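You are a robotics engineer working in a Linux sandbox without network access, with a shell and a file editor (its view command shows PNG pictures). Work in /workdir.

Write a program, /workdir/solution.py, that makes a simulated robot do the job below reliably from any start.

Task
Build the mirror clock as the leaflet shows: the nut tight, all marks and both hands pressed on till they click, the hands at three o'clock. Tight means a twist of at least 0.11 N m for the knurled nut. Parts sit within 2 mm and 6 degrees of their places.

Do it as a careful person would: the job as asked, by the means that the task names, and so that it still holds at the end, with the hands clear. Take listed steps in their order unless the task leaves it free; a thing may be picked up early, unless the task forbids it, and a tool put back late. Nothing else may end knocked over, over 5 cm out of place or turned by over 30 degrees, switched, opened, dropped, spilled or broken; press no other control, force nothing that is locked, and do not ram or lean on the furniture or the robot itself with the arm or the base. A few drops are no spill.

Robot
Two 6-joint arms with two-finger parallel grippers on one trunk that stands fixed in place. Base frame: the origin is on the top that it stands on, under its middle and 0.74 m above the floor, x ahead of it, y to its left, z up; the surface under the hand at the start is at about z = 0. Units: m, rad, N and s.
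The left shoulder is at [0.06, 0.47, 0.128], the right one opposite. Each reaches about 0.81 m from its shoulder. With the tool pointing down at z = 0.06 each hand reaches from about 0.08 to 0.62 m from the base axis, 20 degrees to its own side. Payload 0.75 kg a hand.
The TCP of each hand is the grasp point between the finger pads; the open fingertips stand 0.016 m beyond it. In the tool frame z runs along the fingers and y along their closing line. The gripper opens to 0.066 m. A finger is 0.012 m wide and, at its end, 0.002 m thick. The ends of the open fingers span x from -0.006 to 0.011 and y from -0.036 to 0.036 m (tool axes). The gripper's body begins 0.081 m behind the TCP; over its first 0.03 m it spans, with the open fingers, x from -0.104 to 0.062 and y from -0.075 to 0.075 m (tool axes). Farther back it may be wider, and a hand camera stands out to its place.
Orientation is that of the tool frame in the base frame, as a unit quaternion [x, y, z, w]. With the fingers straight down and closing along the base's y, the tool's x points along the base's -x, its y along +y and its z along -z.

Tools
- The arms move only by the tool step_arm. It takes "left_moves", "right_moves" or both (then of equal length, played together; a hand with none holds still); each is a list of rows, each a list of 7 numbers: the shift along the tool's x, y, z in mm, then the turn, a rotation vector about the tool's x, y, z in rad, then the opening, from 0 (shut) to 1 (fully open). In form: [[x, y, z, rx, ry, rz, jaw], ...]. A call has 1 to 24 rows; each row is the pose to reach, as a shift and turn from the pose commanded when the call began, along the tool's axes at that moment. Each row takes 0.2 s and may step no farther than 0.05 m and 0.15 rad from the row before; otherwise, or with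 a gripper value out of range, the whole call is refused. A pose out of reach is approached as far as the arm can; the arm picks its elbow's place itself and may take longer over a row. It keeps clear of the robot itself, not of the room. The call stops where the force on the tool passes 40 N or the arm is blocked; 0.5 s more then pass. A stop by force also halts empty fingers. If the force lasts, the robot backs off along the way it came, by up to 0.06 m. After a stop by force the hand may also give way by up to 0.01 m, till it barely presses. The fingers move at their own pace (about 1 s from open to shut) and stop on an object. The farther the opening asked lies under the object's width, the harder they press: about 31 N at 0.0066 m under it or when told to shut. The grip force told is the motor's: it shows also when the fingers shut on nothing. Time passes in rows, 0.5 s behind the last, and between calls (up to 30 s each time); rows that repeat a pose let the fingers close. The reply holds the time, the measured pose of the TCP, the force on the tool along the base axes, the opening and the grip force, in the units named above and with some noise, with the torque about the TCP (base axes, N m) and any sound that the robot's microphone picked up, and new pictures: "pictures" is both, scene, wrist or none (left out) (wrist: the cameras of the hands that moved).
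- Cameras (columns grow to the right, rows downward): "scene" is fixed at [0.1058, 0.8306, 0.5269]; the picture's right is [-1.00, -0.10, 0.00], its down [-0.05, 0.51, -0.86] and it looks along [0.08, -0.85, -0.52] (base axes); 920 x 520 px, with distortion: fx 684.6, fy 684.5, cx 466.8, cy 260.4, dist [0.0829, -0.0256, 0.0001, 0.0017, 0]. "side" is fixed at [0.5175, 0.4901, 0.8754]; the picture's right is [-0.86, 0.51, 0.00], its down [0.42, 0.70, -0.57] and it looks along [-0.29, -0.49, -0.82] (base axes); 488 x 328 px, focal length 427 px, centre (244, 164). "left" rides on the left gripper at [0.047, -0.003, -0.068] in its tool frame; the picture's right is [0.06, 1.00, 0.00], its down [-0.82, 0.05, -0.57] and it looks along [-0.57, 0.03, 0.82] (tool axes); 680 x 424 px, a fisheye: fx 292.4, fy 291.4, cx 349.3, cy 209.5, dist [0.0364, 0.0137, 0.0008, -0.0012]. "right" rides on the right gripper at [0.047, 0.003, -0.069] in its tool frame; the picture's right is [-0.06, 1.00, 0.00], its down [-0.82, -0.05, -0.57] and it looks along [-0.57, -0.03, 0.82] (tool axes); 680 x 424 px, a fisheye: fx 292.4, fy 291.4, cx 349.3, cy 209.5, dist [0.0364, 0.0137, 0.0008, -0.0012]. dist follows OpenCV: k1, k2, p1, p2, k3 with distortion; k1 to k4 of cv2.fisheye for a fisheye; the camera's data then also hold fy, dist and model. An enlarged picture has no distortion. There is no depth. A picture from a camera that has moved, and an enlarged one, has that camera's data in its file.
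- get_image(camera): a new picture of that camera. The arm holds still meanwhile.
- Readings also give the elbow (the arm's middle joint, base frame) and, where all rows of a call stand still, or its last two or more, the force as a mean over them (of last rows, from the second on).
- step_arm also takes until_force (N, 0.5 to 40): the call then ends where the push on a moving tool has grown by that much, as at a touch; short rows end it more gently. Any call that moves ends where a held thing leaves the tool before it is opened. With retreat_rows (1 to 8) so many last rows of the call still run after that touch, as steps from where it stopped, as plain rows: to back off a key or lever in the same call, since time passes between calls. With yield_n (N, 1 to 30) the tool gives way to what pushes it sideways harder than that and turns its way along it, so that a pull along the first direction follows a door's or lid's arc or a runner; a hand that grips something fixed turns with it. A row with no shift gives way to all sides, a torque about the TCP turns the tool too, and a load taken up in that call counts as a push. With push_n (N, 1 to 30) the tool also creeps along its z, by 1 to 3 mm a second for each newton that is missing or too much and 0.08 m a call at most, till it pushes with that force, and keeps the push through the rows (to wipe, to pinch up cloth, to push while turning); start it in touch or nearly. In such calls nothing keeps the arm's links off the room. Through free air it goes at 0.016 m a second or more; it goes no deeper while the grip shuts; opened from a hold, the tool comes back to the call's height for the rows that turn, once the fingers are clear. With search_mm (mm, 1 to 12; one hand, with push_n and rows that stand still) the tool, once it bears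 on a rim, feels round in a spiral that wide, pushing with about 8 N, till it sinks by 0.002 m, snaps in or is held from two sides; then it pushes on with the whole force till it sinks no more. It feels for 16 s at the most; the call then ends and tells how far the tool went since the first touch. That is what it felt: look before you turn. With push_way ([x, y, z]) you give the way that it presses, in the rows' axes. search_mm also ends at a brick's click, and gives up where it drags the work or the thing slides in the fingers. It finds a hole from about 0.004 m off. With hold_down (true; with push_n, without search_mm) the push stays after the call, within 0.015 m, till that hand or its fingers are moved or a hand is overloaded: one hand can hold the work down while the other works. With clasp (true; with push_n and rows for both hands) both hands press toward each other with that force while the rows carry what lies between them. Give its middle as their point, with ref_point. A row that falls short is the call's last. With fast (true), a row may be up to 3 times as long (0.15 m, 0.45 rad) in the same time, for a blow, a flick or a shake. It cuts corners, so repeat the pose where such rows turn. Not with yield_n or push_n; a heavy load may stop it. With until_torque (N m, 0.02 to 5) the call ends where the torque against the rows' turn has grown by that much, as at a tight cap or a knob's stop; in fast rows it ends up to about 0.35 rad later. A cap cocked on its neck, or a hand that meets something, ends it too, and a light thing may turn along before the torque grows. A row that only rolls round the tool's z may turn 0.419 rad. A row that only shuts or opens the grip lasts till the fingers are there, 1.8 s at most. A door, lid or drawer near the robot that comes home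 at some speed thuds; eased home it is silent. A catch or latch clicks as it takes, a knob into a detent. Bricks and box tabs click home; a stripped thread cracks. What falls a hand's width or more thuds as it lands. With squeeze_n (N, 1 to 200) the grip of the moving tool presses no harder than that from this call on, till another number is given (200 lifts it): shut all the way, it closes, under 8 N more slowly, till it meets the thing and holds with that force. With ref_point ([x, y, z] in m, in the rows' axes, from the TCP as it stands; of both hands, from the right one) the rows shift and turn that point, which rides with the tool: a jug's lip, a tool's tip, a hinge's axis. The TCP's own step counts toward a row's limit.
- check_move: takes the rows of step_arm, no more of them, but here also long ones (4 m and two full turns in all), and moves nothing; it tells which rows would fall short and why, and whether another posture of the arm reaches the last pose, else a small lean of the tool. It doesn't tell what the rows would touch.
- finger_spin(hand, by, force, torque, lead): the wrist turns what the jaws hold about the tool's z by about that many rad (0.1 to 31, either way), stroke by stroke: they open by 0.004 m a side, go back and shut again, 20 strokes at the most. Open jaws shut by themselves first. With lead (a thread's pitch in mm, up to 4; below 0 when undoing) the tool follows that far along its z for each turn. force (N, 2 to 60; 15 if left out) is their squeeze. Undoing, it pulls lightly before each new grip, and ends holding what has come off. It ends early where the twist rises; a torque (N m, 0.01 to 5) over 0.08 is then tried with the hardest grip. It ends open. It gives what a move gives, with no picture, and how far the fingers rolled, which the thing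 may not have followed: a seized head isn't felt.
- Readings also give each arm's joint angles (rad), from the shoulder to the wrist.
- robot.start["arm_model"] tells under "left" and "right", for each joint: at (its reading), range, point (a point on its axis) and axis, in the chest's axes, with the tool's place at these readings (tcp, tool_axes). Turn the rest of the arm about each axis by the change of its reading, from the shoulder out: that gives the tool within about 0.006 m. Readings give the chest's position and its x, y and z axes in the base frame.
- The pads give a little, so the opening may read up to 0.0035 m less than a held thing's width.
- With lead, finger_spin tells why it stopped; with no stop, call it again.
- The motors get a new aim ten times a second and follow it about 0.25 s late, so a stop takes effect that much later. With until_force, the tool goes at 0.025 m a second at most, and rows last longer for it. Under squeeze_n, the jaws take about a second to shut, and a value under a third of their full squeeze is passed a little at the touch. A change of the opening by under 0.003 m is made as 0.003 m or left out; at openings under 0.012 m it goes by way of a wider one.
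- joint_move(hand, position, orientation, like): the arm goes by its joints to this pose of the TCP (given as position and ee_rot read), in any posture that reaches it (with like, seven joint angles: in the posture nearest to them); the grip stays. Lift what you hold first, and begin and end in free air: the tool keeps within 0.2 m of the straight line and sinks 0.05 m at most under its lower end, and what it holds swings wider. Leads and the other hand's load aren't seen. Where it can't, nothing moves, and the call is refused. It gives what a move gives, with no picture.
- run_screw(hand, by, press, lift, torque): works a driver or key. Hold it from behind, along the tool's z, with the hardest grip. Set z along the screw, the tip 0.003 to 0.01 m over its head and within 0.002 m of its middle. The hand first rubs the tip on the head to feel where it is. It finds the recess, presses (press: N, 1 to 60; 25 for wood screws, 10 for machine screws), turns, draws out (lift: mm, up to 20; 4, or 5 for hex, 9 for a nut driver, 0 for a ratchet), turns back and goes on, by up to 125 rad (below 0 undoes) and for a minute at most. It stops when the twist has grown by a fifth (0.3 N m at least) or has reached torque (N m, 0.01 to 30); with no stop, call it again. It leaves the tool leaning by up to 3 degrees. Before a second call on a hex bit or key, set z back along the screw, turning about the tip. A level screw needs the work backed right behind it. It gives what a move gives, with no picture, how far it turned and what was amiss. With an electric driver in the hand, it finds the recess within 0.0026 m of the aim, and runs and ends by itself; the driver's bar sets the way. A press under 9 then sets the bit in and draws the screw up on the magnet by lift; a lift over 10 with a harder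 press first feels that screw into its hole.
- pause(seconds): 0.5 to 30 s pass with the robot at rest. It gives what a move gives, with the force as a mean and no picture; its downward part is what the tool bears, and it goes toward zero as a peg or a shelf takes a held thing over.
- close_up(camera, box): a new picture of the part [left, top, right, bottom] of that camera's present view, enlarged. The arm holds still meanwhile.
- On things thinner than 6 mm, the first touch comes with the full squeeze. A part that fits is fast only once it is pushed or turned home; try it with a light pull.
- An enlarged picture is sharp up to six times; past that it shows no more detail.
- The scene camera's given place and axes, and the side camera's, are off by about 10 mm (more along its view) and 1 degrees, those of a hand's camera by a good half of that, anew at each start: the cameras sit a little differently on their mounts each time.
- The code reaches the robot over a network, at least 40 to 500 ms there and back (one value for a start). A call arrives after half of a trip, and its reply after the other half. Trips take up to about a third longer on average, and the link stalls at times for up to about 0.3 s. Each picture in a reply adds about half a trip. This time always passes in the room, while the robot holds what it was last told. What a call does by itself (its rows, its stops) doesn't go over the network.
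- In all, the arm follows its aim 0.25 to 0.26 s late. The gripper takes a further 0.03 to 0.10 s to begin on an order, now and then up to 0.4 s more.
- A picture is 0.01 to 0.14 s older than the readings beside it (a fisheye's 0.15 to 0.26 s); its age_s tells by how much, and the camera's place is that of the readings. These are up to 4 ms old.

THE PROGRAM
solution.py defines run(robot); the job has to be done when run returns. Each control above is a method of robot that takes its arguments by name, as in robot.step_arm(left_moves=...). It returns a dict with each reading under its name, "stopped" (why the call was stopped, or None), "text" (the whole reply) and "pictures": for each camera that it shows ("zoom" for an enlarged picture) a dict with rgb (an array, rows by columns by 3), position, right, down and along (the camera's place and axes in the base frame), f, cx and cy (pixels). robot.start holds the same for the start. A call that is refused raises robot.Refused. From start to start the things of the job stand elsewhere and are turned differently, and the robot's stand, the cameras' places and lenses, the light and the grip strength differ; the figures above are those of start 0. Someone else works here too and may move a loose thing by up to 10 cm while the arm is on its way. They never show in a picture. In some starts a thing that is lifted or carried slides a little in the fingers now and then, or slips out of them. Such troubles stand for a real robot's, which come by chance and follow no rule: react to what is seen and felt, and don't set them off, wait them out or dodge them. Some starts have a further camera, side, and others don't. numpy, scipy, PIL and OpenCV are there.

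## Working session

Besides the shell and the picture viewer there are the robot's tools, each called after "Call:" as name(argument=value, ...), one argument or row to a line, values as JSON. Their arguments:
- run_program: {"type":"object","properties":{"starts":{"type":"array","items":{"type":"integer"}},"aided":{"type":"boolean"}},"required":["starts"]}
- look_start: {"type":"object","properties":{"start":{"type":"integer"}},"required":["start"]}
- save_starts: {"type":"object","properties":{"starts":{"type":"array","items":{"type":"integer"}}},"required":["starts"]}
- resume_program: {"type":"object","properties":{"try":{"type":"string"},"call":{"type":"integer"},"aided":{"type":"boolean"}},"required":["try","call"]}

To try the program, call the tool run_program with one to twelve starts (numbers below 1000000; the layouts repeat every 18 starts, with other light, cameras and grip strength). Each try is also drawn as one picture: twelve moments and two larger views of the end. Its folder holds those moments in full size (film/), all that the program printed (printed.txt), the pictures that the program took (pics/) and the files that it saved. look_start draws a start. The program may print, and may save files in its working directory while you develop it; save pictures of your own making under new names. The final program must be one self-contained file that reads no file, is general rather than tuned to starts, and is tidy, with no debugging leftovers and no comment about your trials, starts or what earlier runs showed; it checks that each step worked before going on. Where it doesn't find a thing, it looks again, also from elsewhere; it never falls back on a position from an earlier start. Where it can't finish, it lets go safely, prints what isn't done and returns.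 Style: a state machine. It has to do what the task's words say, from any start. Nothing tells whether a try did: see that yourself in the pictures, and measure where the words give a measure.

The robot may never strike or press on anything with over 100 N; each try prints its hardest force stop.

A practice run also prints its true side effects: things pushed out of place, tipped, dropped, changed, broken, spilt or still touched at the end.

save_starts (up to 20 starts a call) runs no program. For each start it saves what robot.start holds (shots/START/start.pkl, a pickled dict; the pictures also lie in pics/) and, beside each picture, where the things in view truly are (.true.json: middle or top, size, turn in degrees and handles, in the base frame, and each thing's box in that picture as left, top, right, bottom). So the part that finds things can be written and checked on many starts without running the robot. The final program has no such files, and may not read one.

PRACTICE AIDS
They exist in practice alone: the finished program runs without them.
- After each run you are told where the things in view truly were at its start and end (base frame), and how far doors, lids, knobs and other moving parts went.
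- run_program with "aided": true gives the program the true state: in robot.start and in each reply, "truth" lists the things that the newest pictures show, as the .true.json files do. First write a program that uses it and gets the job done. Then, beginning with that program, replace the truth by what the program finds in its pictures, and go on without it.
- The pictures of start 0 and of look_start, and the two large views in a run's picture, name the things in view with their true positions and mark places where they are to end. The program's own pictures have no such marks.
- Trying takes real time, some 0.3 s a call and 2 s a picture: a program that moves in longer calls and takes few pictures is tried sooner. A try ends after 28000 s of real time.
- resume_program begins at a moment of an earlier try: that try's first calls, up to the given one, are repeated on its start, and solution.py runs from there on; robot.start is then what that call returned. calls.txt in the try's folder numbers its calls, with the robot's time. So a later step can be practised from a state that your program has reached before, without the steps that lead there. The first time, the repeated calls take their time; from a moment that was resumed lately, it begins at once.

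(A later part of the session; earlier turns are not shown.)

Call:
run_program(
  starts=[41,43,51,55,56,57,58,61,62,67],
)

```text
start 41: the program ran to its end; ended at 622 s after 406 calls; force stops 0; side effects: none; picture: runs/041_start41/film.png
truly, at the start (base frame, m): centre rosette middle [0.352, 0.383, 0.012], turned -26.0 degrees; yellow round mark middle [0.272, -0.192, 0.016], turned -73.0 degrees; green round mark middle [0.271, -0.244, 0.016], turned -137.0 degrees; red diamond mark middle [0.339, -0.174, 0.016], turned -97.0 degrees; green round mark middle [0.196, -0.13, 0.016], turned 65.0 degrees; yellow round mark middle [0.205, -0.286, 0.016], turned 0.0 degrees; red diamond mark middle [0.215, -0.19, 0.016], turned 12.0 degrees; yellow round mark middle [0.284, 0.189, 0.016], turned -8.0 degrees; green round mark middle [0.29, 0.253, 0.016], turned 34.0 degrees; red diamond mark middle [0.28, 0.334, 0.016], turned -4.0 degrees; green round mark middle [0.166, 0.358, 0.012], turned -150.0 degrees; yellow round mark middle [0.121, 0.293, 0.008], turned -74.0 degrees; red diamond mark middle [0.164, 0.21, 0.011], turned -48.0 degrees; knurled nut middle [0.32, -0.308, 0.009], turned 164.0 degrees; hour hand middle [0.385, 0.239, 0.013], turned 89.0 degrees; minute hand middle [0.414, -0.163, 0.015], turned -161.0 degrees
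truly, at the end (base frame, m): centre rosette middle [0.352, 0.383, 0.012], turned -26.0 degrees; yellow round mark middle [0.272, -0.192, 0.016], turned -73.0 degrees; green round mark middle [0.271, -0.244, 0.016], turned -137.0 degrees; red diamond mark middle [0.339, -0.174, 0.016], turned -97.0 degrees; green round mark middle [0.196, -0.13, 0.016], turned 65.0 degrees; yellow round mark middle [0.205, -0.286, 0.016], turned 0.0 degrees; red diamond mark middle [0.403, 0.042, 0.039], turned 91.0 degrees; yellow round mark middle [0.284, 0.189, 0.016], turned -7.0 degrees; green round mark middle [0.29, 0.253, 0.016], turned 34.0 degrees; red diamond mark middle [0.28, 0.334, 0.016], turned -4.0 degrees; green round mark middle [0.166, 0.358, 0.012], turned -150.0 degrees; yellow round mark middle [0.391, -0.006, 0.039], turned -91.0 degrees; red diamond mark middle [0.164, 0.21, 0.011], turned -48.0 degrees; knurled nut middle [0.32, -0.308, 0.009], turned 164.0 degrees; hour hand middle [0.307, 0.018, 0.062], turned -90.0 degrees; minute hand middle [0.342, 0.042, 0.073], turned -89.0 degrees
The clock is built.
t621 calls 406 pics 84

start 43: the program ran to its end; ended at 471 s after 270 calls; force stops 0; side effects: none; picture: runs/041_start43/film.png
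truly, at the start (base frame, m): centre rosette middle [0.324, 0.349, 0.01], turned 21.0 degrees; yellow round mark middle [0.234, -0.254, 0.016], turned 22.0 degrees; green round mark middle [0.224, -0.302, 0.016], turned -56.0 degrees; red diamond mark middle [0.288, -0.185, 0.016], turned -97.0 degrees; green round mark middle [0.155, -0.213, 0.016], turned 20.0 degrees; yellow round mark middle [0.129, -0.359, 0.012], turned -100.0 degrees; red diamond mark middle [0.12, -0.261, 0.014], turned 96.0 degrees; yellow round mark middle [0.222, 0.162, 0.016], turned 29.0 degrees; green round mark middle [0.204, 0.213, 0.016], turned 71.0 degrees; red diamond mark middle [0.191, 0.317, 0.016], turned -87.0 degrees; green round mark middle [0.156, 0.243, 0.016], turned 133.0 degrees; yellow round mark middle [0.015, 0.129, 0.008], turned 120.0 degrees; red diamond mark middle [0.133, 0.16, 0.016], turned -169.0 degrees; knurled nut middle [0.313, -0.312, 0.013], turned -155.0 degrees; hour hand middle [0.3, 0.18, 0.013], turned -41.0 degrees; minute hand middle [0.388, -0.211, 0.015], turned -135.0 degrees
truly, at the end (base frame, m): centre rosette middle [0.324, 0.349, 0.01], turned 21.0 degrees; yellow round mark middle [0.234, -0.254, 0.016], turned 22.0 degrees; green round mark middle [0.224, -0.302, 0.016], turned -56.0 degrees; red diamond mark middle [0.288, -0.185, 0.016], turned -97.0 degrees; green round mark middle [0.155, -0.213, 0.016], turned 20.0 degrees; yellow round mark middle [0.129, -0.359, 0.012], turned -100.0 degrees; red diamond mark middle [0.342, -0.093, 0.016], turned -3.0 degrees; yellow round mark middle [0.222, 0.162, 0.016], turned 29.0 degrees; green round mark middle [0.204, 0.213, 0.016], turned 71.0 degrees; red diamond mark middle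 [0.191, 0.317, 0.016], turned -87.0 degrees; green round mark middle [0.156, 0.243, 0.016], turned 133.0 degrees; yellow round mark middle [0.015, 0.129, 0.008], turned 120.0 degrees; red diamond mark middle [0.133, 0.16, 0.016], turned -169.0 degrees; knurled nut middle [0.313, -0.312, 0.013], turned -155.0 degrees; hour hand middle [0.3, 0.18, 0.013], turned -41.0 degrees; minute hand middle [0.307, -0.263, 0.015], turned -130.0 degrees
Not done: red mark at 12, yellow mark at 1, hour hand, minute hand
t471 calls 270 pics 98

start 51: the program ran to its end; ended at 589 s after 454 calls; force stops 0; side effects: none; picture: runs/041_start51/film.png
truly, at the start (base frame, m): centre rosette middle [0.405, 0.161, 0.013], turned -23.0 degrees; yellow round mark middle [0.21, -0.271, 0.016], turned -169.0 degrees; green round mark middle [0.217, -0.317, 0.016], turned -165.0 degrees; red diamond mark middle [0.27, -0.182, 0.016], turned -39.0 degrees; green round mark middle [0.134, -0.19, 0.016], turned -116.0 degrees; yellow round mark middle [0.168, -0.3, 0.016], turned -5.0 degrees; red diamond mark middle [0.165, -0.24, 0.016], turned 12.0 degrees; yellow round mark middle [0.222, 0.162, 0.016], turned 29.0 degrees; green round mark middle [0.198, 0.208, 0.016], turned 4.0 degrees; red diamond mark middle [0.22, 0.28, 0.016], turned 63.0 degrees; green round mark middle [0.17, 0.317, 0.016], turned -91.0 degrees; yellow round mark middle [0.009, 0.163, 0.008], turned -157.0 degrees; red diamond mark middle [0.165, 0.16, 0.016], turned 114.0 degrees; knurled nut middle [0.275, -0.264, 0.013], turned -49.0 degrees; hour hand middle [0.308, 0.19, 0.013], turned 70.0 degrees; minute hand middle [0.346, -0.235, 0.015], turned -170.0 degrees
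truly, at the end (base frame, m): centre rosette middle [0.405, 0.161, 0.013], turned -24.0 degrees; yellow round mark middle [0.21, -0.271, 0.016], turned -170.0 degrees; green round mark middle [0.217, -0.317, 0.016], turned -165.0 degrees; red diamond mark middle [0.27, -0.182, 0.016], turned -39.0 degrees; green round mark middle [0.134, -0.19, 0.016], turned -116.0 degrees; yellow round mark middle [0.34, -0.061, 0.039], turned -74.0 degrees; red diamond mark middle [0.353, -0.012, 0.039], turned -92.0 degrees; yellow round mark middle [0.222, 0.162, 0.016], turned 29.0 degrees; green round mark middle [0.198, 0.208, 0.016], turned 4.0 degrees; red diamond mark middle [0.22, 0.28, 0.016], turned 63.0 degrees; green round mark middle [0.17, 0.317, 0.016], turned -91.0 degrees; yellow round mark middle [0.009, 0.163, 0.008], turned -157.0 degrees; red diamond mark middle [0.165, 0.16, 0.016], turned 114.0 degrees; knurled nut middle [0.275, -0.264, 0.012], turned -50.0 degrees; hour hand middle [0.256, -0.035, 0.062], turned -91.0 degrees; minute hand middle [0.292, -0.011, 0.073], turned -90.0 degrees
The clock is built.
t589 calls 454 pics 86

start 55: the program ran to its end; ended at 754 s after 435 calls; force stops 0; side effects: none; picture: runs/041_start55/film.png
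truly, at the start (base frame, m): centre rosette middle [0.285, 0.342, 0.011], turned 59.0 degrees; yellow round mark middle [0.165, -0.214, 0.016], turned 111.0 degrees; green round mark middle [0.193, -0.264, 0.016], turned -115.0 degrees; red diamond mark middle [0.22, -0.182, 0.016], turned -39.0 degrees; green round mark middle [0.118, -0.18, 0.016], turned -22.0 degrees; yellow round mark middle [0.121, -0.271, 0.016], turned 161.0 degrees; red diamond mark middle [0.11, -0.225, 0.016], turned -14.0 degrees; yellow round mark middle [0.172, 0.162, 0.016], turned 29.0 degrees; green round mark middle [0.17, 0.22, 0.016], turned 46.0 degrees; red diamond mark middle [0.173, 0.297, 0.016], turned -23.0 degrees; green round mark middle [0.067, 0.326, 0.012], turned -46.0 degrees; yellow round mark middle [0.093, 0.249, 0.016], turned 128.0 degrees; red diamond mark middle [0.084, 0.155, 0.016], turned -171.0 degrees; knurled nut middle [0.229, -0.348, 0.013], turned 86.0 degrees; hour hand middle [0.293, 0.155, 0.013], turned -135.0 degrees; minute hand middle [0.308, -0.191, 0.015], turned -147.0 degrees
truly, at the end (base frame, m): centre rosette middle [0.285, 0.342, 0.01], turned 59.0 degrees; yellow round mark middle [0.165, -0.214, 0.016], turned 111.0 degrees; green round mark middle [0.193, -0.264, 0.016], turned -115.0 degrees; red diamond mark middle [0.22, -0.182, 0.016], turned -39.0 degrees; green round mark middle [0.118, -0.18, 0.016], turned -22.0 degrees; yellow round mark middle [0.291, -0.059, 0.039], turned -150.0 degrees; red diamond mark middle [0.304, -0.01, 0.039], turned 90.0 degrees; yellow round mark middle [0.172, 0.162, 0.016], turned 29.0 degrees; green round mark middle [0.17, 0.22, 0.016], turned 46.0 degrees; red diamond mark middle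 [0.173, 0.297, 0.016], turned -23.0 degrees; green round mark middle [0.067, 0.326, 0.012], turned -46.0 degrees; yellow round mark middle [0.093, 0.249, 0.016], turned 128.0 degrees; red diamond mark middle [0.084, 0.155, 0.016], turned -171.0 degrees; knurled nut middle [0.229, -0.348, 0.012], turned 86.0 degrees; hour hand middle [0.207, -0.034, 0.062], turned -90.0 degrees; minute hand middle [0.243, -0.009, 0.073], turned -88.0 degrees
The clock is built.
t754 calls 435 pics 96

start 56: the program ran to its end; ended at 597 s after 388 calls; force stops 0; side effects: none; picture: runs/041_start56/film.png
truly, at the start (base frame, m): centre rosette middle [0.375, 0.244, 0.013], turned -153.0 degrees; yellow round mark middle [0.222, -0.242, 0.016], turned -73.0 degrees; green round mark middle [0.251, -0.309, 0.016], turned -4.0 degrees; red diamond mark middle [0.27, -0.182, 0.016], turned -39.0 degrees; green round mark middle [0.172, -0.161, 0.016], turned -154.0 degrees; yellow round mark middle [0.106, -0.338, 0.011], turned -86.0 degrees; red diamond mark middle [0.165, -0.24, 0.016], turned 12.0 degrees; yellow round mark middle [0.198, 0.143, 0.016], turned 57.0 degrees; green round mark middle [0.24, 0.236, 0.016], turned 86.0 degrees; red diamond mark middle [0.22, 0.28, 0.016], turned 63.0 degrees; green round mark middle [-0.006, 0.322, 0.008], turned 106.0 degrees; yellow round mark middle [0.115, 0.223, 0.012], turned 101.0 degrees; red diamond mark middle [0.037, 0.097, 0.008], turned -117.0 degrees; knurled nut middle [0.318, -0.265, 0.013], turned 115.0 degrees; hour hand middle [0.297, 0.192, 0.013], turned -65.0 degrees; minute hand middle [0.388, -0.183, 0.015], turned -75.0 degrees
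truly, at the end (base frame, m): centre rosette middle [0.375, 0.244, 0.013], turned -153.0 degrees; yellow round mark middle [0.222, -0.242, 0.016], turned -73.0 degrees; green round mark middle [0.251, -0.309, 0.016], turned -4.0 degrees; red diamond mark middle [0.27, -0.182, 0.016], turned -39.0 degrees; green round mark middle [0.172, -0.161, 0.016], turned -154.0 degrees; yellow round mark middle [0.339, -0.059, 0.039], turned 107.0 degrees; red diamond mark middle [0.353, -0.011, 0.039], turned 89.0 degrees; yellow round mark middle [0.198, 0.143, 0.016], turned 57.0 degrees; green round mark middle [0.24, 0.236, 0.016], turned 86.0 degrees; red diamond mark middle [0.22, 0.28, 0.016], turned 63.0 degrees; green round mark middle [-0.006, 0.322, 0.008], turned 106.0 degrees; yellow round mark middle [0.115, 0.223, 0.012], turned 100.0 degrees; red diamond mark middle [0.037, 0.097, 0.008], turned -117.0 degrees; knurled nut middle [0.318, -0.265, 0.013], turned 115.0 degrees; hour hand middle [0.256, -0.033, 0.062], turned -90.0 degrees; minute hand middle [0.292, -0.01, 0.073], turned -91.0 degrees
The clock is built.
t596 calls 388 pics 86

start 57: the program ran to its end; ended at 510 s after 396 calls; force stops 0; side effects: none; picture: runs/041_start57/film.png
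truly, at the start (base frame, m): centre rosette middle [0.306, 0.305, 0.013], turned -141.0 degrees; yellow round mark middle [0.222, -0.242, 0.016], turned -73.0 degrees; green round mark middle [0.238, -0.29, 0.016], turned 42.0 degrees; red diamond mark middle [0.292, -0.2, 0.016], turned 155.0 degrees; green round mark middle [0.145, -0.185, 0.016], turned 174.0 degrees; yellow round mark middle [0.205, -0.36, 0.012], turned 115.0 degrees; red diamond mark middle [0.127, -0.239, 0.016], turned 63.0 degrees; yellow round mark middle [0.222, 0.162, 0.016], turned 29.0 degrees; green round mark middle [0.225, 0.257, 0.016], turned -64.0 degrees; red diamond mark middle [0.223, 0.314, 0.016], turned -40.0 degrees; green round mark middle [0.15, 0.287, 0.016], turned 140.0 degrees; yellow round mark middle [0.024, 0.186, 0.008], turned -64.0 degrees; red diamond mark middle [0.052, 0.108, 0.008], turned 30.0 degrees; knurled nut middle [0.285, -0.28, 0.013], turned -90.0 degrees; hour hand middle [0.299, 0.163, 0.013], turned 106.0 degrees; minute hand middle [0.346, -0.235, 0.015], turned -170.0 degrees
truly, at the end (base frame, m): centre rosette middle [0.306, 0.305, 0.013], turned -141.0 degrees; yellow round mark middle [0.223, -0.248, 0.016], turned -67.0 degrees; green round mark middle [0.238, -0.29, 0.016], turned 42.0 degrees; red diamond mark middle [0.292, -0.2, 0.016], turned 155.0 degrees; green round mark middle [0.145, -0.185, 0.016], turned 174.0 degrees; yellow round mark middle [0.342, -0.054, 0.039], turned 71.0 degrees; red diamond mark middle [0.356, -0.005, 0.039], turned -1.0 degrees; yellow round mark middle [0.233, 0.218, 0.016], turned 32.0 degrees; green round mark middle [0.225, 0.257, 0.016], turned -64.0 degrees; red diamond mark middle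 [0.223, 0.314, 0.016], turned -40.0 degrees; green round mark middle [0.15, 0.287, 0.016], turned 140.0 degrees; yellow round mark middle [0.024, 0.186, 0.008], turned -64.0 degrees; red diamond mark middle [0.052, 0.108, 0.008], turned 30.0 degrees; knurled nut middle [0.285, -0.28, 0.013], turned -90.0 degrees; hour hand middle [0.259, -0.027, 0.062], turned -91.0 degrees; minute hand middle [0.295, -0.004, 0.073], turned -91.0 degrees
The clock is built.
t510 calls 396 pics 80

start 58: the program ran to its end; ended at 568 s after 395 calls; force stops 0; side effects: none; picture: runs/041_start58/film.png
truly, at the start (base frame, m): centre rosette middle [0.403, 0.262, 0.013], turned 17.0 degrees; yellow round mark middle [0.272, -0.292, 0.016], turned -73.0 degrees; green round mark middle [0.274, -0.352, 0.016], turned -56.0 degrees; red diamond mark middle [0.32, -0.232, 0.016], turned -39.0 degrees; green round mark middle [0.246, -0.235, 0.016], turned -163.0 degrees; yellow round mark middle [0.202, -0.351, 0.016], turned -22.0 degrees; red diamond mark middle [0.154, -0.277, 0.01], turned 100.0 degrees; yellow round mark middle [0.272, 0.112, 0.016], turned 29.0 degrees; green round mark middle [0.262, 0.215, 0.016], turned -163.0 degrees; red diamond mark middle [0.277, 0.288, 0.013], turned 74.0 degrees; green round mark middle [0.185, 0.239, 0.016], turned -43.0 degrees; yellow round mark middle [0.06, 0.162, 0.008], turned 127.0 degrees; red diamond mark middle [0.057, 0.071, 0.008], turned -61.0 degrees; knurled nut middle [0.381, -0.365, 0.013], turned -31.0 degrees; hour hand middle [0.404, 0.152, 0.013], turned 29.0 degrees; minute hand middle [0.415, -0.286, 0.015], turned -164.0 degrees
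truly, at the end (base frame, m): centre rosette middle [0.403, 0.262, 0.013], turned 17.0 degrees; yellow round mark middle [0.272, -0.292, 0.016], turned -73.0 degrees; green round mark middle [0.274, -0.352, 0.016], turned -56.0 degrees; red diamond mark middle [0.32, -0.232, 0.016], turned -39.0 degrees; green round mark middle [0.246, -0.235, 0.016], turned -163.0 degrees; yellow round mark middle [0.39, -0.108, 0.039], turned 77.0 degrees; red diamond mark middle [0.403, -0.06, 0.039], turned 180.0 degrees; yellow round mark middle [0.272, 0.112, 0.016], turned 29.0 degrees; green round mark middle [0.262, 0.215, 0.016], turned -163.0 degrees; red diamond mark middle [0.277, 0.288, 0.013], turned 74.0 degrees; green round mark middle [0.185, 0.239, 0.016], turned -43.0 degrees; yellow round mark middle [0.06, 0.162, 0.008], turned 127.0 degrees; red diamond mark middle [0.057, 0.071, 0.008], turned -61.0 degrees; knurled nut middle [0.381, -0.365, 0.012], turned -31.0 degrees; hour hand middle [0.306, -0.083, 0.062], turned -90.0 degrees; minute hand middle [0.342, -0.058, 0.073], turned -88.0 degrees
The clock is built.
t568 calls 395 pics 84

start 61: the program ran to its end; ended at 659 s after 581 calls; force stops 0; side effects: none; picture: runs/041_start61/film.png
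truly, at the start (base frame, m): centre rosette middle [0.324, 0.349, 0.01], turned 21.0 degrees; yellow round mark middle [0.234, -0.254, 0.016], turned 22.0 degrees; green round mark middle [0.224, -0.302, 0.016], turned -56.0 degrees; red diamond mark middle [0.288, -0.185, 0.016], turned -97.0 degrees; green round mark middle [0.155, -0.213, 0.016], turned 20.0 degrees; yellow round mark middle [0.128, -0.359, 0.012], turned -100.0 degrees; red diamond mark middle [0.12, -0.261, 0.014], turned 96.0 degrees; yellow round mark middle [0.222, 0.162, 0.016], turned 29.0 degrees; green round mark middle [0.204, 0.213, 0.016], turned 71.0 degrees; red diamond mark middle [0.191, 0.317, 0.016], turned -87.0 degrees; green round mark middle [0.156, 0.243, 0.016], turned 133.0 degrees; yellow round mark middle [0.015, 0.129, 0.008], turned 120.0 degrees; red diamond mark middle [0.133, 0.16, 0.016], turned -170.0 degrees; knurled nut middle [0.313, -0.312, 0.013], turned -155.0 degrees; hour hand middle [0.3, 0.18, 0.013], turned -41.0 degrees; minute hand middle [0.388, -0.212, 0.015], turned -135.0 degrees
truly, at the end (base frame, m): centre rosette middle [0.324, 0.349, 0.01], turned 21.0 degrees; yellow round mark middle [0.234, -0.254, 0.016], turned 22.0 degrees; green round mark middle [0.224, -0.302, 0.016], turned -56.0 degrees; red diamond mark middle [0.288, -0.185, 0.016], turned -97.0 degrees; green round mark middle [0.155, -0.213, 0.016], turned 20.0 degrees; yellow round mark middle [0.128, -0.359, 0.012], turned -100.0 degrees; red diamond mark middle [0.352, -0.008, 0.039], turned 91.0 degrees; yellow round mark middle [0.222, 0.162, 0.016], turned 29.0 degrees; green round mark middle [0.204, 0.213, 0.016], turned 70.0 degrees; red diamond mark middle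 [0.191, 0.317, 0.016], turned -87.0 degrees; green round mark middle [0.156, 0.243, 0.016], turned 133.0 degrees; yellow round mark middle [0.34, -0.056, 0.039], turned -50.0 degrees; red diamond mark middle [0.133, 0.16, 0.016], turned -169.0 degrees; knurled nut middle [0.313, -0.312, 0.012], turned -155.0 degrees; hour hand middle [0.256, -0.032, 0.062], turned -90.0 degrees; minute hand middle [0.291, -0.006, 0.073], turned -86.0 degrees
The clock is built.
t659 calls 581 pics 112

start 62: the program ran to its end; ended at 544 s after 394 calls; force stops 0; side effects: none; picture: runs/041_start62/film.png
truly, at the start (base frame, m): centre rosette middle [0.431, 0.294, 0.013], turned -27.0 degrees; yellow round mark middle [0.272, -0.192, 0.016], turned -73.0 degrees; green round mark middle [0.231, -0.281, 0.016], turned 12.0 degrees; red diamond mark middle [0.343, -0.122, 0.016], turned -179.0 degrees; green round mark middle [0.19, -0.106, 0.016], turned -157.0 degrees; yellow round mark middle [0.165, -0.303, 0.012], turned 156.0 degrees; red diamond mark middle [0.163, -0.151, 0.012], turned 29.0 degrees; yellow round mark middle [0.272, 0.187, 0.016], turned 98.0 degrees; green round mark middle [0.267, 0.291, 0.016], turned -32.0 degrees; red diamond mark middle [0.276, 0.359, 0.016], turned -77.0 degrees; green round mark middle [0.156, 0.375, 0.011], turned -87.0 degrees; yellow round mark middle [0.2, 0.293, 0.016], turned -13.0 degrees; red diamond mark middle [0.065, 0.154, 0.008], turned 163.0 degrees; knurled nut middle [0.313, -0.256, 0.013], turned 106.0 degrees; hour hand middle [0.335, 0.225, 0.013], turned -1.0 degrees; minute hand middle [0.389, -0.141, 0.015], turned -1.0 degrees
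truly, at the end (base frame, m): centre rosette middle [0.431, 0.294, 0.013], turned -27.0 degrees; yellow round mark middle [0.272, -0.192, 0.016], turned -73.0 degrees; green round mark middle [0.231, -0.281, 0.016], turned 12.0 degrees; red diamond mark middle [0.343, -0.122, 0.016], turned -179.0 degrees; green round mark middle [0.19, -0.106, 0.016], turned -157.0 degrees; yellow round mark middle [0.39, -0.011, 0.039], turned -13.0 degrees; red diamond mark middle [0.404, 0.038, 0.039], turned 180.0 degrees; yellow round mark middle [0.272, 0.187, 0.016], turned 98.0 degrees; green round mark middle [0.267, 0.291, 0.016], turned -32.0 degrees; red diamond mark middle [0.276, 0.359, 0.016], turned -77.0 degrees; green round mark middle [0.156, 0.375, 0.011], turned -87.0 degrees; yellow round mark middle [0.2, 0.293, 0.016], turned -13.0 degrees; red diamond mark middle [0.065, 0.154, 0.008], turned 163.0 degrees; knurled nut middle [0.313, -0.256, 0.012], turned 106.0 degrees; hour hand middle [0.307, 0.014, 0.062], turned -90.0 degrees; minute hand middle [0.342, 0.039, 0.073], turned -88.0 degrees
The clock is built.
t544 calls 394 pics 78

start 67: the program ran to its end; ended at 741 s after 426 calls; force stops 0; side effects: none; picture: runs/041_start67/film.png
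truly, at the start (base frame, m): centre rosette middle [0.421, 0.207, 0.013], turned 165.0 degrees; yellow round mark middle [0.271, -0.256, 0.016], turned -11.0 degrees; green round mark middle [0.283, -0.323, 0.016], turned -78.0 degrees; red diamond mark middle [0.341, -0.215, 0.016], turned 94.0 degrees; green round mark middle [0.218, -0.23, 0.016], turned -22.0 degrees; yellow round mark middle [0.232, -0.317, 0.016], turned -38.0 degrees; red diamond mark middle [0.167, -0.277, 0.013], turned 5.0 degrees; yellow round mark middle [0.272, 0.112, 0.016], turned 29.0 degrees; green round mark middle [0.252, 0.182, 0.016], turned -79.0 degrees; red diamond mark middle [0.275, 0.262, 0.016], turned 175.0 degrees; green round mark middle [0.211, 0.216, 0.016], turned -8.0 degrees; yellow round mark middle [0.086, 0.149, 0.008], turned -173.0 degrees; red diamond mark middle [0.158, 0.054, 0.008], turned -105.0 degrees; knurled nut middle [0.348, -0.293, 0.013], turned 54.0 degrees; hour hand middle [0.41, 0.12, 0.013], turned -42.0 degrees; minute hand middle [0.396, -0.285, 0.015], turned -170.0 degrees
truly, at the end (base frame, m): centre rosette middle [0.421, 0.207, 0.013], turned 165.0 degrees; yellow round mark middle [0.271, -0.256, 0.016], turned -11.0 degrees; green round mark middle [0.283, -0.323, 0.016], turned -78.0 degrees; red diamond mark middle [0.341, -0.215, 0.016], turned 94.0 degrees; green round mark middle [0.218, -0.23, 0.016], turned -22.0 degrees; yellow round mark middle [0.388, -0.113, 0.039], turned 93.0 degrees; red diamond mark middle [0.402, -0.065, 0.039], turned -90.0 degrees; yellow round mark middle [0.272, 0.112, 0.016], turned 29.0 degrees; green round mark middle [0.252, 0.182, 0.016], turned -79.0 degrees; red diamond mark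 middle [0.275, 0.262, 0.016], turned 175.0 degrees; green round mark middle [0.211, 0.216, 0.016], turned -8.0 degrees; yellow round mark middle [0.086, 0.149, 0.008], turned -173.0 degrees; red diamond mark middle [0.158, 0.054, 0.008], turned -105.0 degrees; knurled nut middle [0.348, -0.293, 0.012], turned 54.0 degrees; hour hand middle [0.305, -0.087, 0.062], turned -90.0 degrees; minute hand middle [0.341, -0.063, 0.073], turned -89.0 degrees
The clock is built.
t741 calls 426 pics 88
```

```bash
cd /workdir; ls src; wc -l src/*.py; grep -v '^  \[' runs/041_start43/log.txt | tail -80
```

```text
a_geometry.py
b_dial.py
c_chain.py
d_calibration.py
e_arm.py
f_parts.py
g_plan.py
h_job.py
   207 src/a_geometry.py
   182 src/b_dial.py
    91 src/c_chain.py
   101 src/d_calibration.py
   254 src/e_arm.py
   364 src/f_parts.py
   220 src/g_plan.py
   766 src/h_job.py
  2185 total
glance r1[341,-93] r1[281,-189] things 21
recognise red mark s0.62 [343.4, -94.0, 5.4] t13.2 y126.1
glance r1[281,-195] r1[341,-101] y1[206,194] y1[308,-263] things 21
recognise red mark s0.83 [343.1, -98.6, 9.6] t0.2 y42.1
== pick r red mark at 12 t287 call167 w671
  grasp r c105.5 [343.0, -98.6, 17.6] t0.2 y42.1 head-0.19 w0.02 held [0.0, -0.0, -8.0] t0.0 y0.0
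measure red mark s0.00 [343.1, -98.6, 9.6] t0.2 y42.1 guess-off [0.0, 0.0, 0.0, -0.0, 0.0, 0.0]
== look r red mark at 12 t295 call171 w687 at [343.0, -98.6, 17.6]
glance r1[343,-93] r1[281,-189] things 21
recognise red mark s0.62 [343.7, -94.2, 5.6] t13.4 y125.9
glance r1[282,-194] r1[342,-101] y1[205,194] y1[308,-263] things 21
recognise red mark s0.87 [342.9, -98.6, 9.4] t0.2 y41.9
== pick r red mark at 12 t308 call179 w718
  grasp r c106.0 [342.8, -98.5, 17.4] t0.2 y41.9 head-0.19 w0.02 held [0.0, 0.0, -8.0] t0.1 y0.0
measure red mark s0.00 [342.9, -98.6, 9.4] t0.2 y41.9 guess-off [-0.0, 0.0, 0.0, -0.0, 0.0, -0.0]
== look r red mark at 12 t316 call183 w734 at [342.8, -98.5, 17.4]
glance r1[343,-93] r1[281,-189] g1[254,108] things 22
recognise red mark s0.59 [346.6, -96.3, 9.1] t88.3 y133.6
recognise red mark s0.55 [351.7, -111.3, 15.9] t45.9 y17.7
recognise red mark s0.81 [343.2, -98.4, 9.5] t0.2 y41.4
== pick r red mark at 12 t322 call187 w751
  grasp r c105.5 [343.2, -98.4, 17.5] t0.1 y41.4 head-0.20 w0.02 held [-0.0, 0.0, -8.0] t0.1 y0.0
measure red mark s0.00 [343.2, -98.4, 9.5] t0.2 y41.4 guess-off [0.0, 0.0, 0.0, 0.0, 0.0, 0.0]
== look r red mark at 12 t330 call191 w766 at [343.2, -98.4, 17.5]
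glance r1[343,-94] r1[281,-189] things 22
recognise red mark s0.65 [343.5, -94.1, 5.1] t13.7 y126.3
glance r1[282,-195] r1[341,-101] y3[207,191] y1[308,-263] things 22
recognise red mark s0.84 [343.0, -98.5, 9.4] t0.2 y41.9
== pick r red mark at 12 t342 call199 w796
  grasp r c105.9 [343.0, -98.5, 17.4] t0.2 y41.9 head-0.19 w0.02 held [0.0, 0.0, -8.0] t0.0 y-0.0
measure red mark s0.00 [343.0, -98.5, 9.4] t0.2 y41.9 guess-off [0.0, 0.0, 0.0, 0.0, -0.0, -0.0]
== look r red mark at 12 t350 call203 w811 at [343.0, -98.5, 17.4]
glance r1[343,-94] r1[281,-189] things 22
recognise red mark s0.64 [343.4, -94.0, 5.3] t13.4 y126.0
glance r1[286,-197] r1[341,-101] y3[210,193] y1[308,-263] things 22
recognise red mark s0.84 [343.3, -98.5, 9.4] t0.2 y42.1
== pick r red mark at 12 t362 call211 w840
  grasp r c105.9 [343.3, -98.4, 17.4] t0.2 y42.1 head-0.19 w0.02 held [-0.0, 0.0, -8.0] t0.0 y-0.0
measure red mark s0.00 [343.3, -98.5, 9.4] t0.2 y42.1 guess-off [-0.0, 0.0, 0.0, 0.0, -0.0, 0.0]
== look r red mark at 12 t370 call215 w860 at [343.3, -98.4, 17.4]
glance r1[343,-94] r1[281,-189] g1[255,106] things 22
recognise red mark s0.56 [336.4, -81.1, -3.4] t0.1 y42.4
recognise red mark s0.56 [343.3, -97.3, 6.8] t12.5 y134.3
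recognise red mark s0.79 [343.1, -98.3, 9.4] t0.2 y41.4
== pick r red mark at 12 t377 call219 w876
  grasp r c105.8 [343.1, -98.2, 17.4] t0.2 y41.4 head-0.20 w0.02 held [-0.0, 0.0, -8.0] t0.1 y0.0
measure red mark s0.00 [343.1, -98.3, 9.4] t0.2 y41.4 guess-off [0.0, 0.0, 0.0, -0.0, 0.0, 0.0]
== look r red mark at 12 t385 call223 w894 at [343.1, -98.2, 17.4]
glance r1[343,-94] r1[281,-189] g1[255,105] things 22
recognise red mark s0.63 [343.3, -94.1, 5.3] t13.4 y126.3
glance r1[284,-196] r1[341,-101] y3[209,194] y1[308,-263] things 22
recognise red mark s0.84 [342.9, -98.6, 9.4] t0.2 y42.1
== pick r red mark at 12 t397 call231 w923
  grasp r c106.0 [342.8, -98.5, 17.4] t0.2 y42.1 head-0.19 w0.02 held [-0.0, 0.0, -8.0] t0.0 y-0.0
measure red mark s0.00 [342.9, -98.6, 9.4] t0.2 y42.1 guess-off [-0.0, -0.0, 0.0, 0.0, 0.0, -0.0]
== look r red mark at 12 t405 call235 w941 at [342.8, -98.5, 17.4]
glance r1[343,-93] r1[281,-189] things 22
recognise red mark s0.65 [343.5, -94.0, 5.3] t13.2 y126.0
glance r1[282,-195] r1[341,-101] y3[207,195] y1[308,-263] things 22
recognise red mark s0.86 [343.1, -98.4, 9.6] t0.2 y42.1
== pick r red mark at 12 t417 call243 w969
  grasp r c105.6 [343.0, -98.4, 17.6] t0.2 y42.1 head-0.19 w0.02 held [0.0, 0.0, -8.0] t0.0 y-0.0
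measure red mark s0.00 [343.1, -98.4, 9.6] t0.2 y42.1 guess-off [0.0, 0.0, 0.0, 0.0, -0.0, -0.0]
== look r red mark at 12 t425 call247 w985 at [343.0, -98.4, 17.6]
glance r1[343,-93] r1[281,-189] g1[255,106] things 22
recognise red mark s0.66 [343.4, -94.1, 5.3] t13.3 y126.1
glance r1[282,-194] r1[342,-101] y3[209,190] y1[308,-263] things 22
recognise red mark s0.84 [343.0, -98.4, 9.3] t0.3 y42.0
== pick r red mark at 12 t438 call255 w1013
  grasp r c106.2 [343.0, -98.4, 17.3] t0.3 y42.0 head-0.19 w0.02 held [0.0, 0.0, -8.0] t0.0 y-0.0
measure red mark s0.00 [343.0, -98.4, 9.3] t0.3 y42.0 guess-off [0.0, -0.0, 0.0, -0.0, -0.0, -0.0]
== look r red mark at 12 t445 call259 w1032 at [343.0, -98.4, 17.3]
glance r1[342,-93] r1[281,-189] g1[255,106] things 22
recognise red mark s0.62 [343.5, -94.0, 5.4] t13.2 y126.1
glance r1[284,-196] r1[342,-100] y2[269,109] y1[308,-263] things 23
recognise red mark s0.83 [343.2, -98.4, 9.4] t0.2 y42.0
== give_up r red mark at 12 t458 call267 w1062
== finish r red mark at 12 t462 call268 w1066
Not done: red mark at 12, yellow mark at 1, hour hand, minute hand
t471 calls 270 pics 98
```

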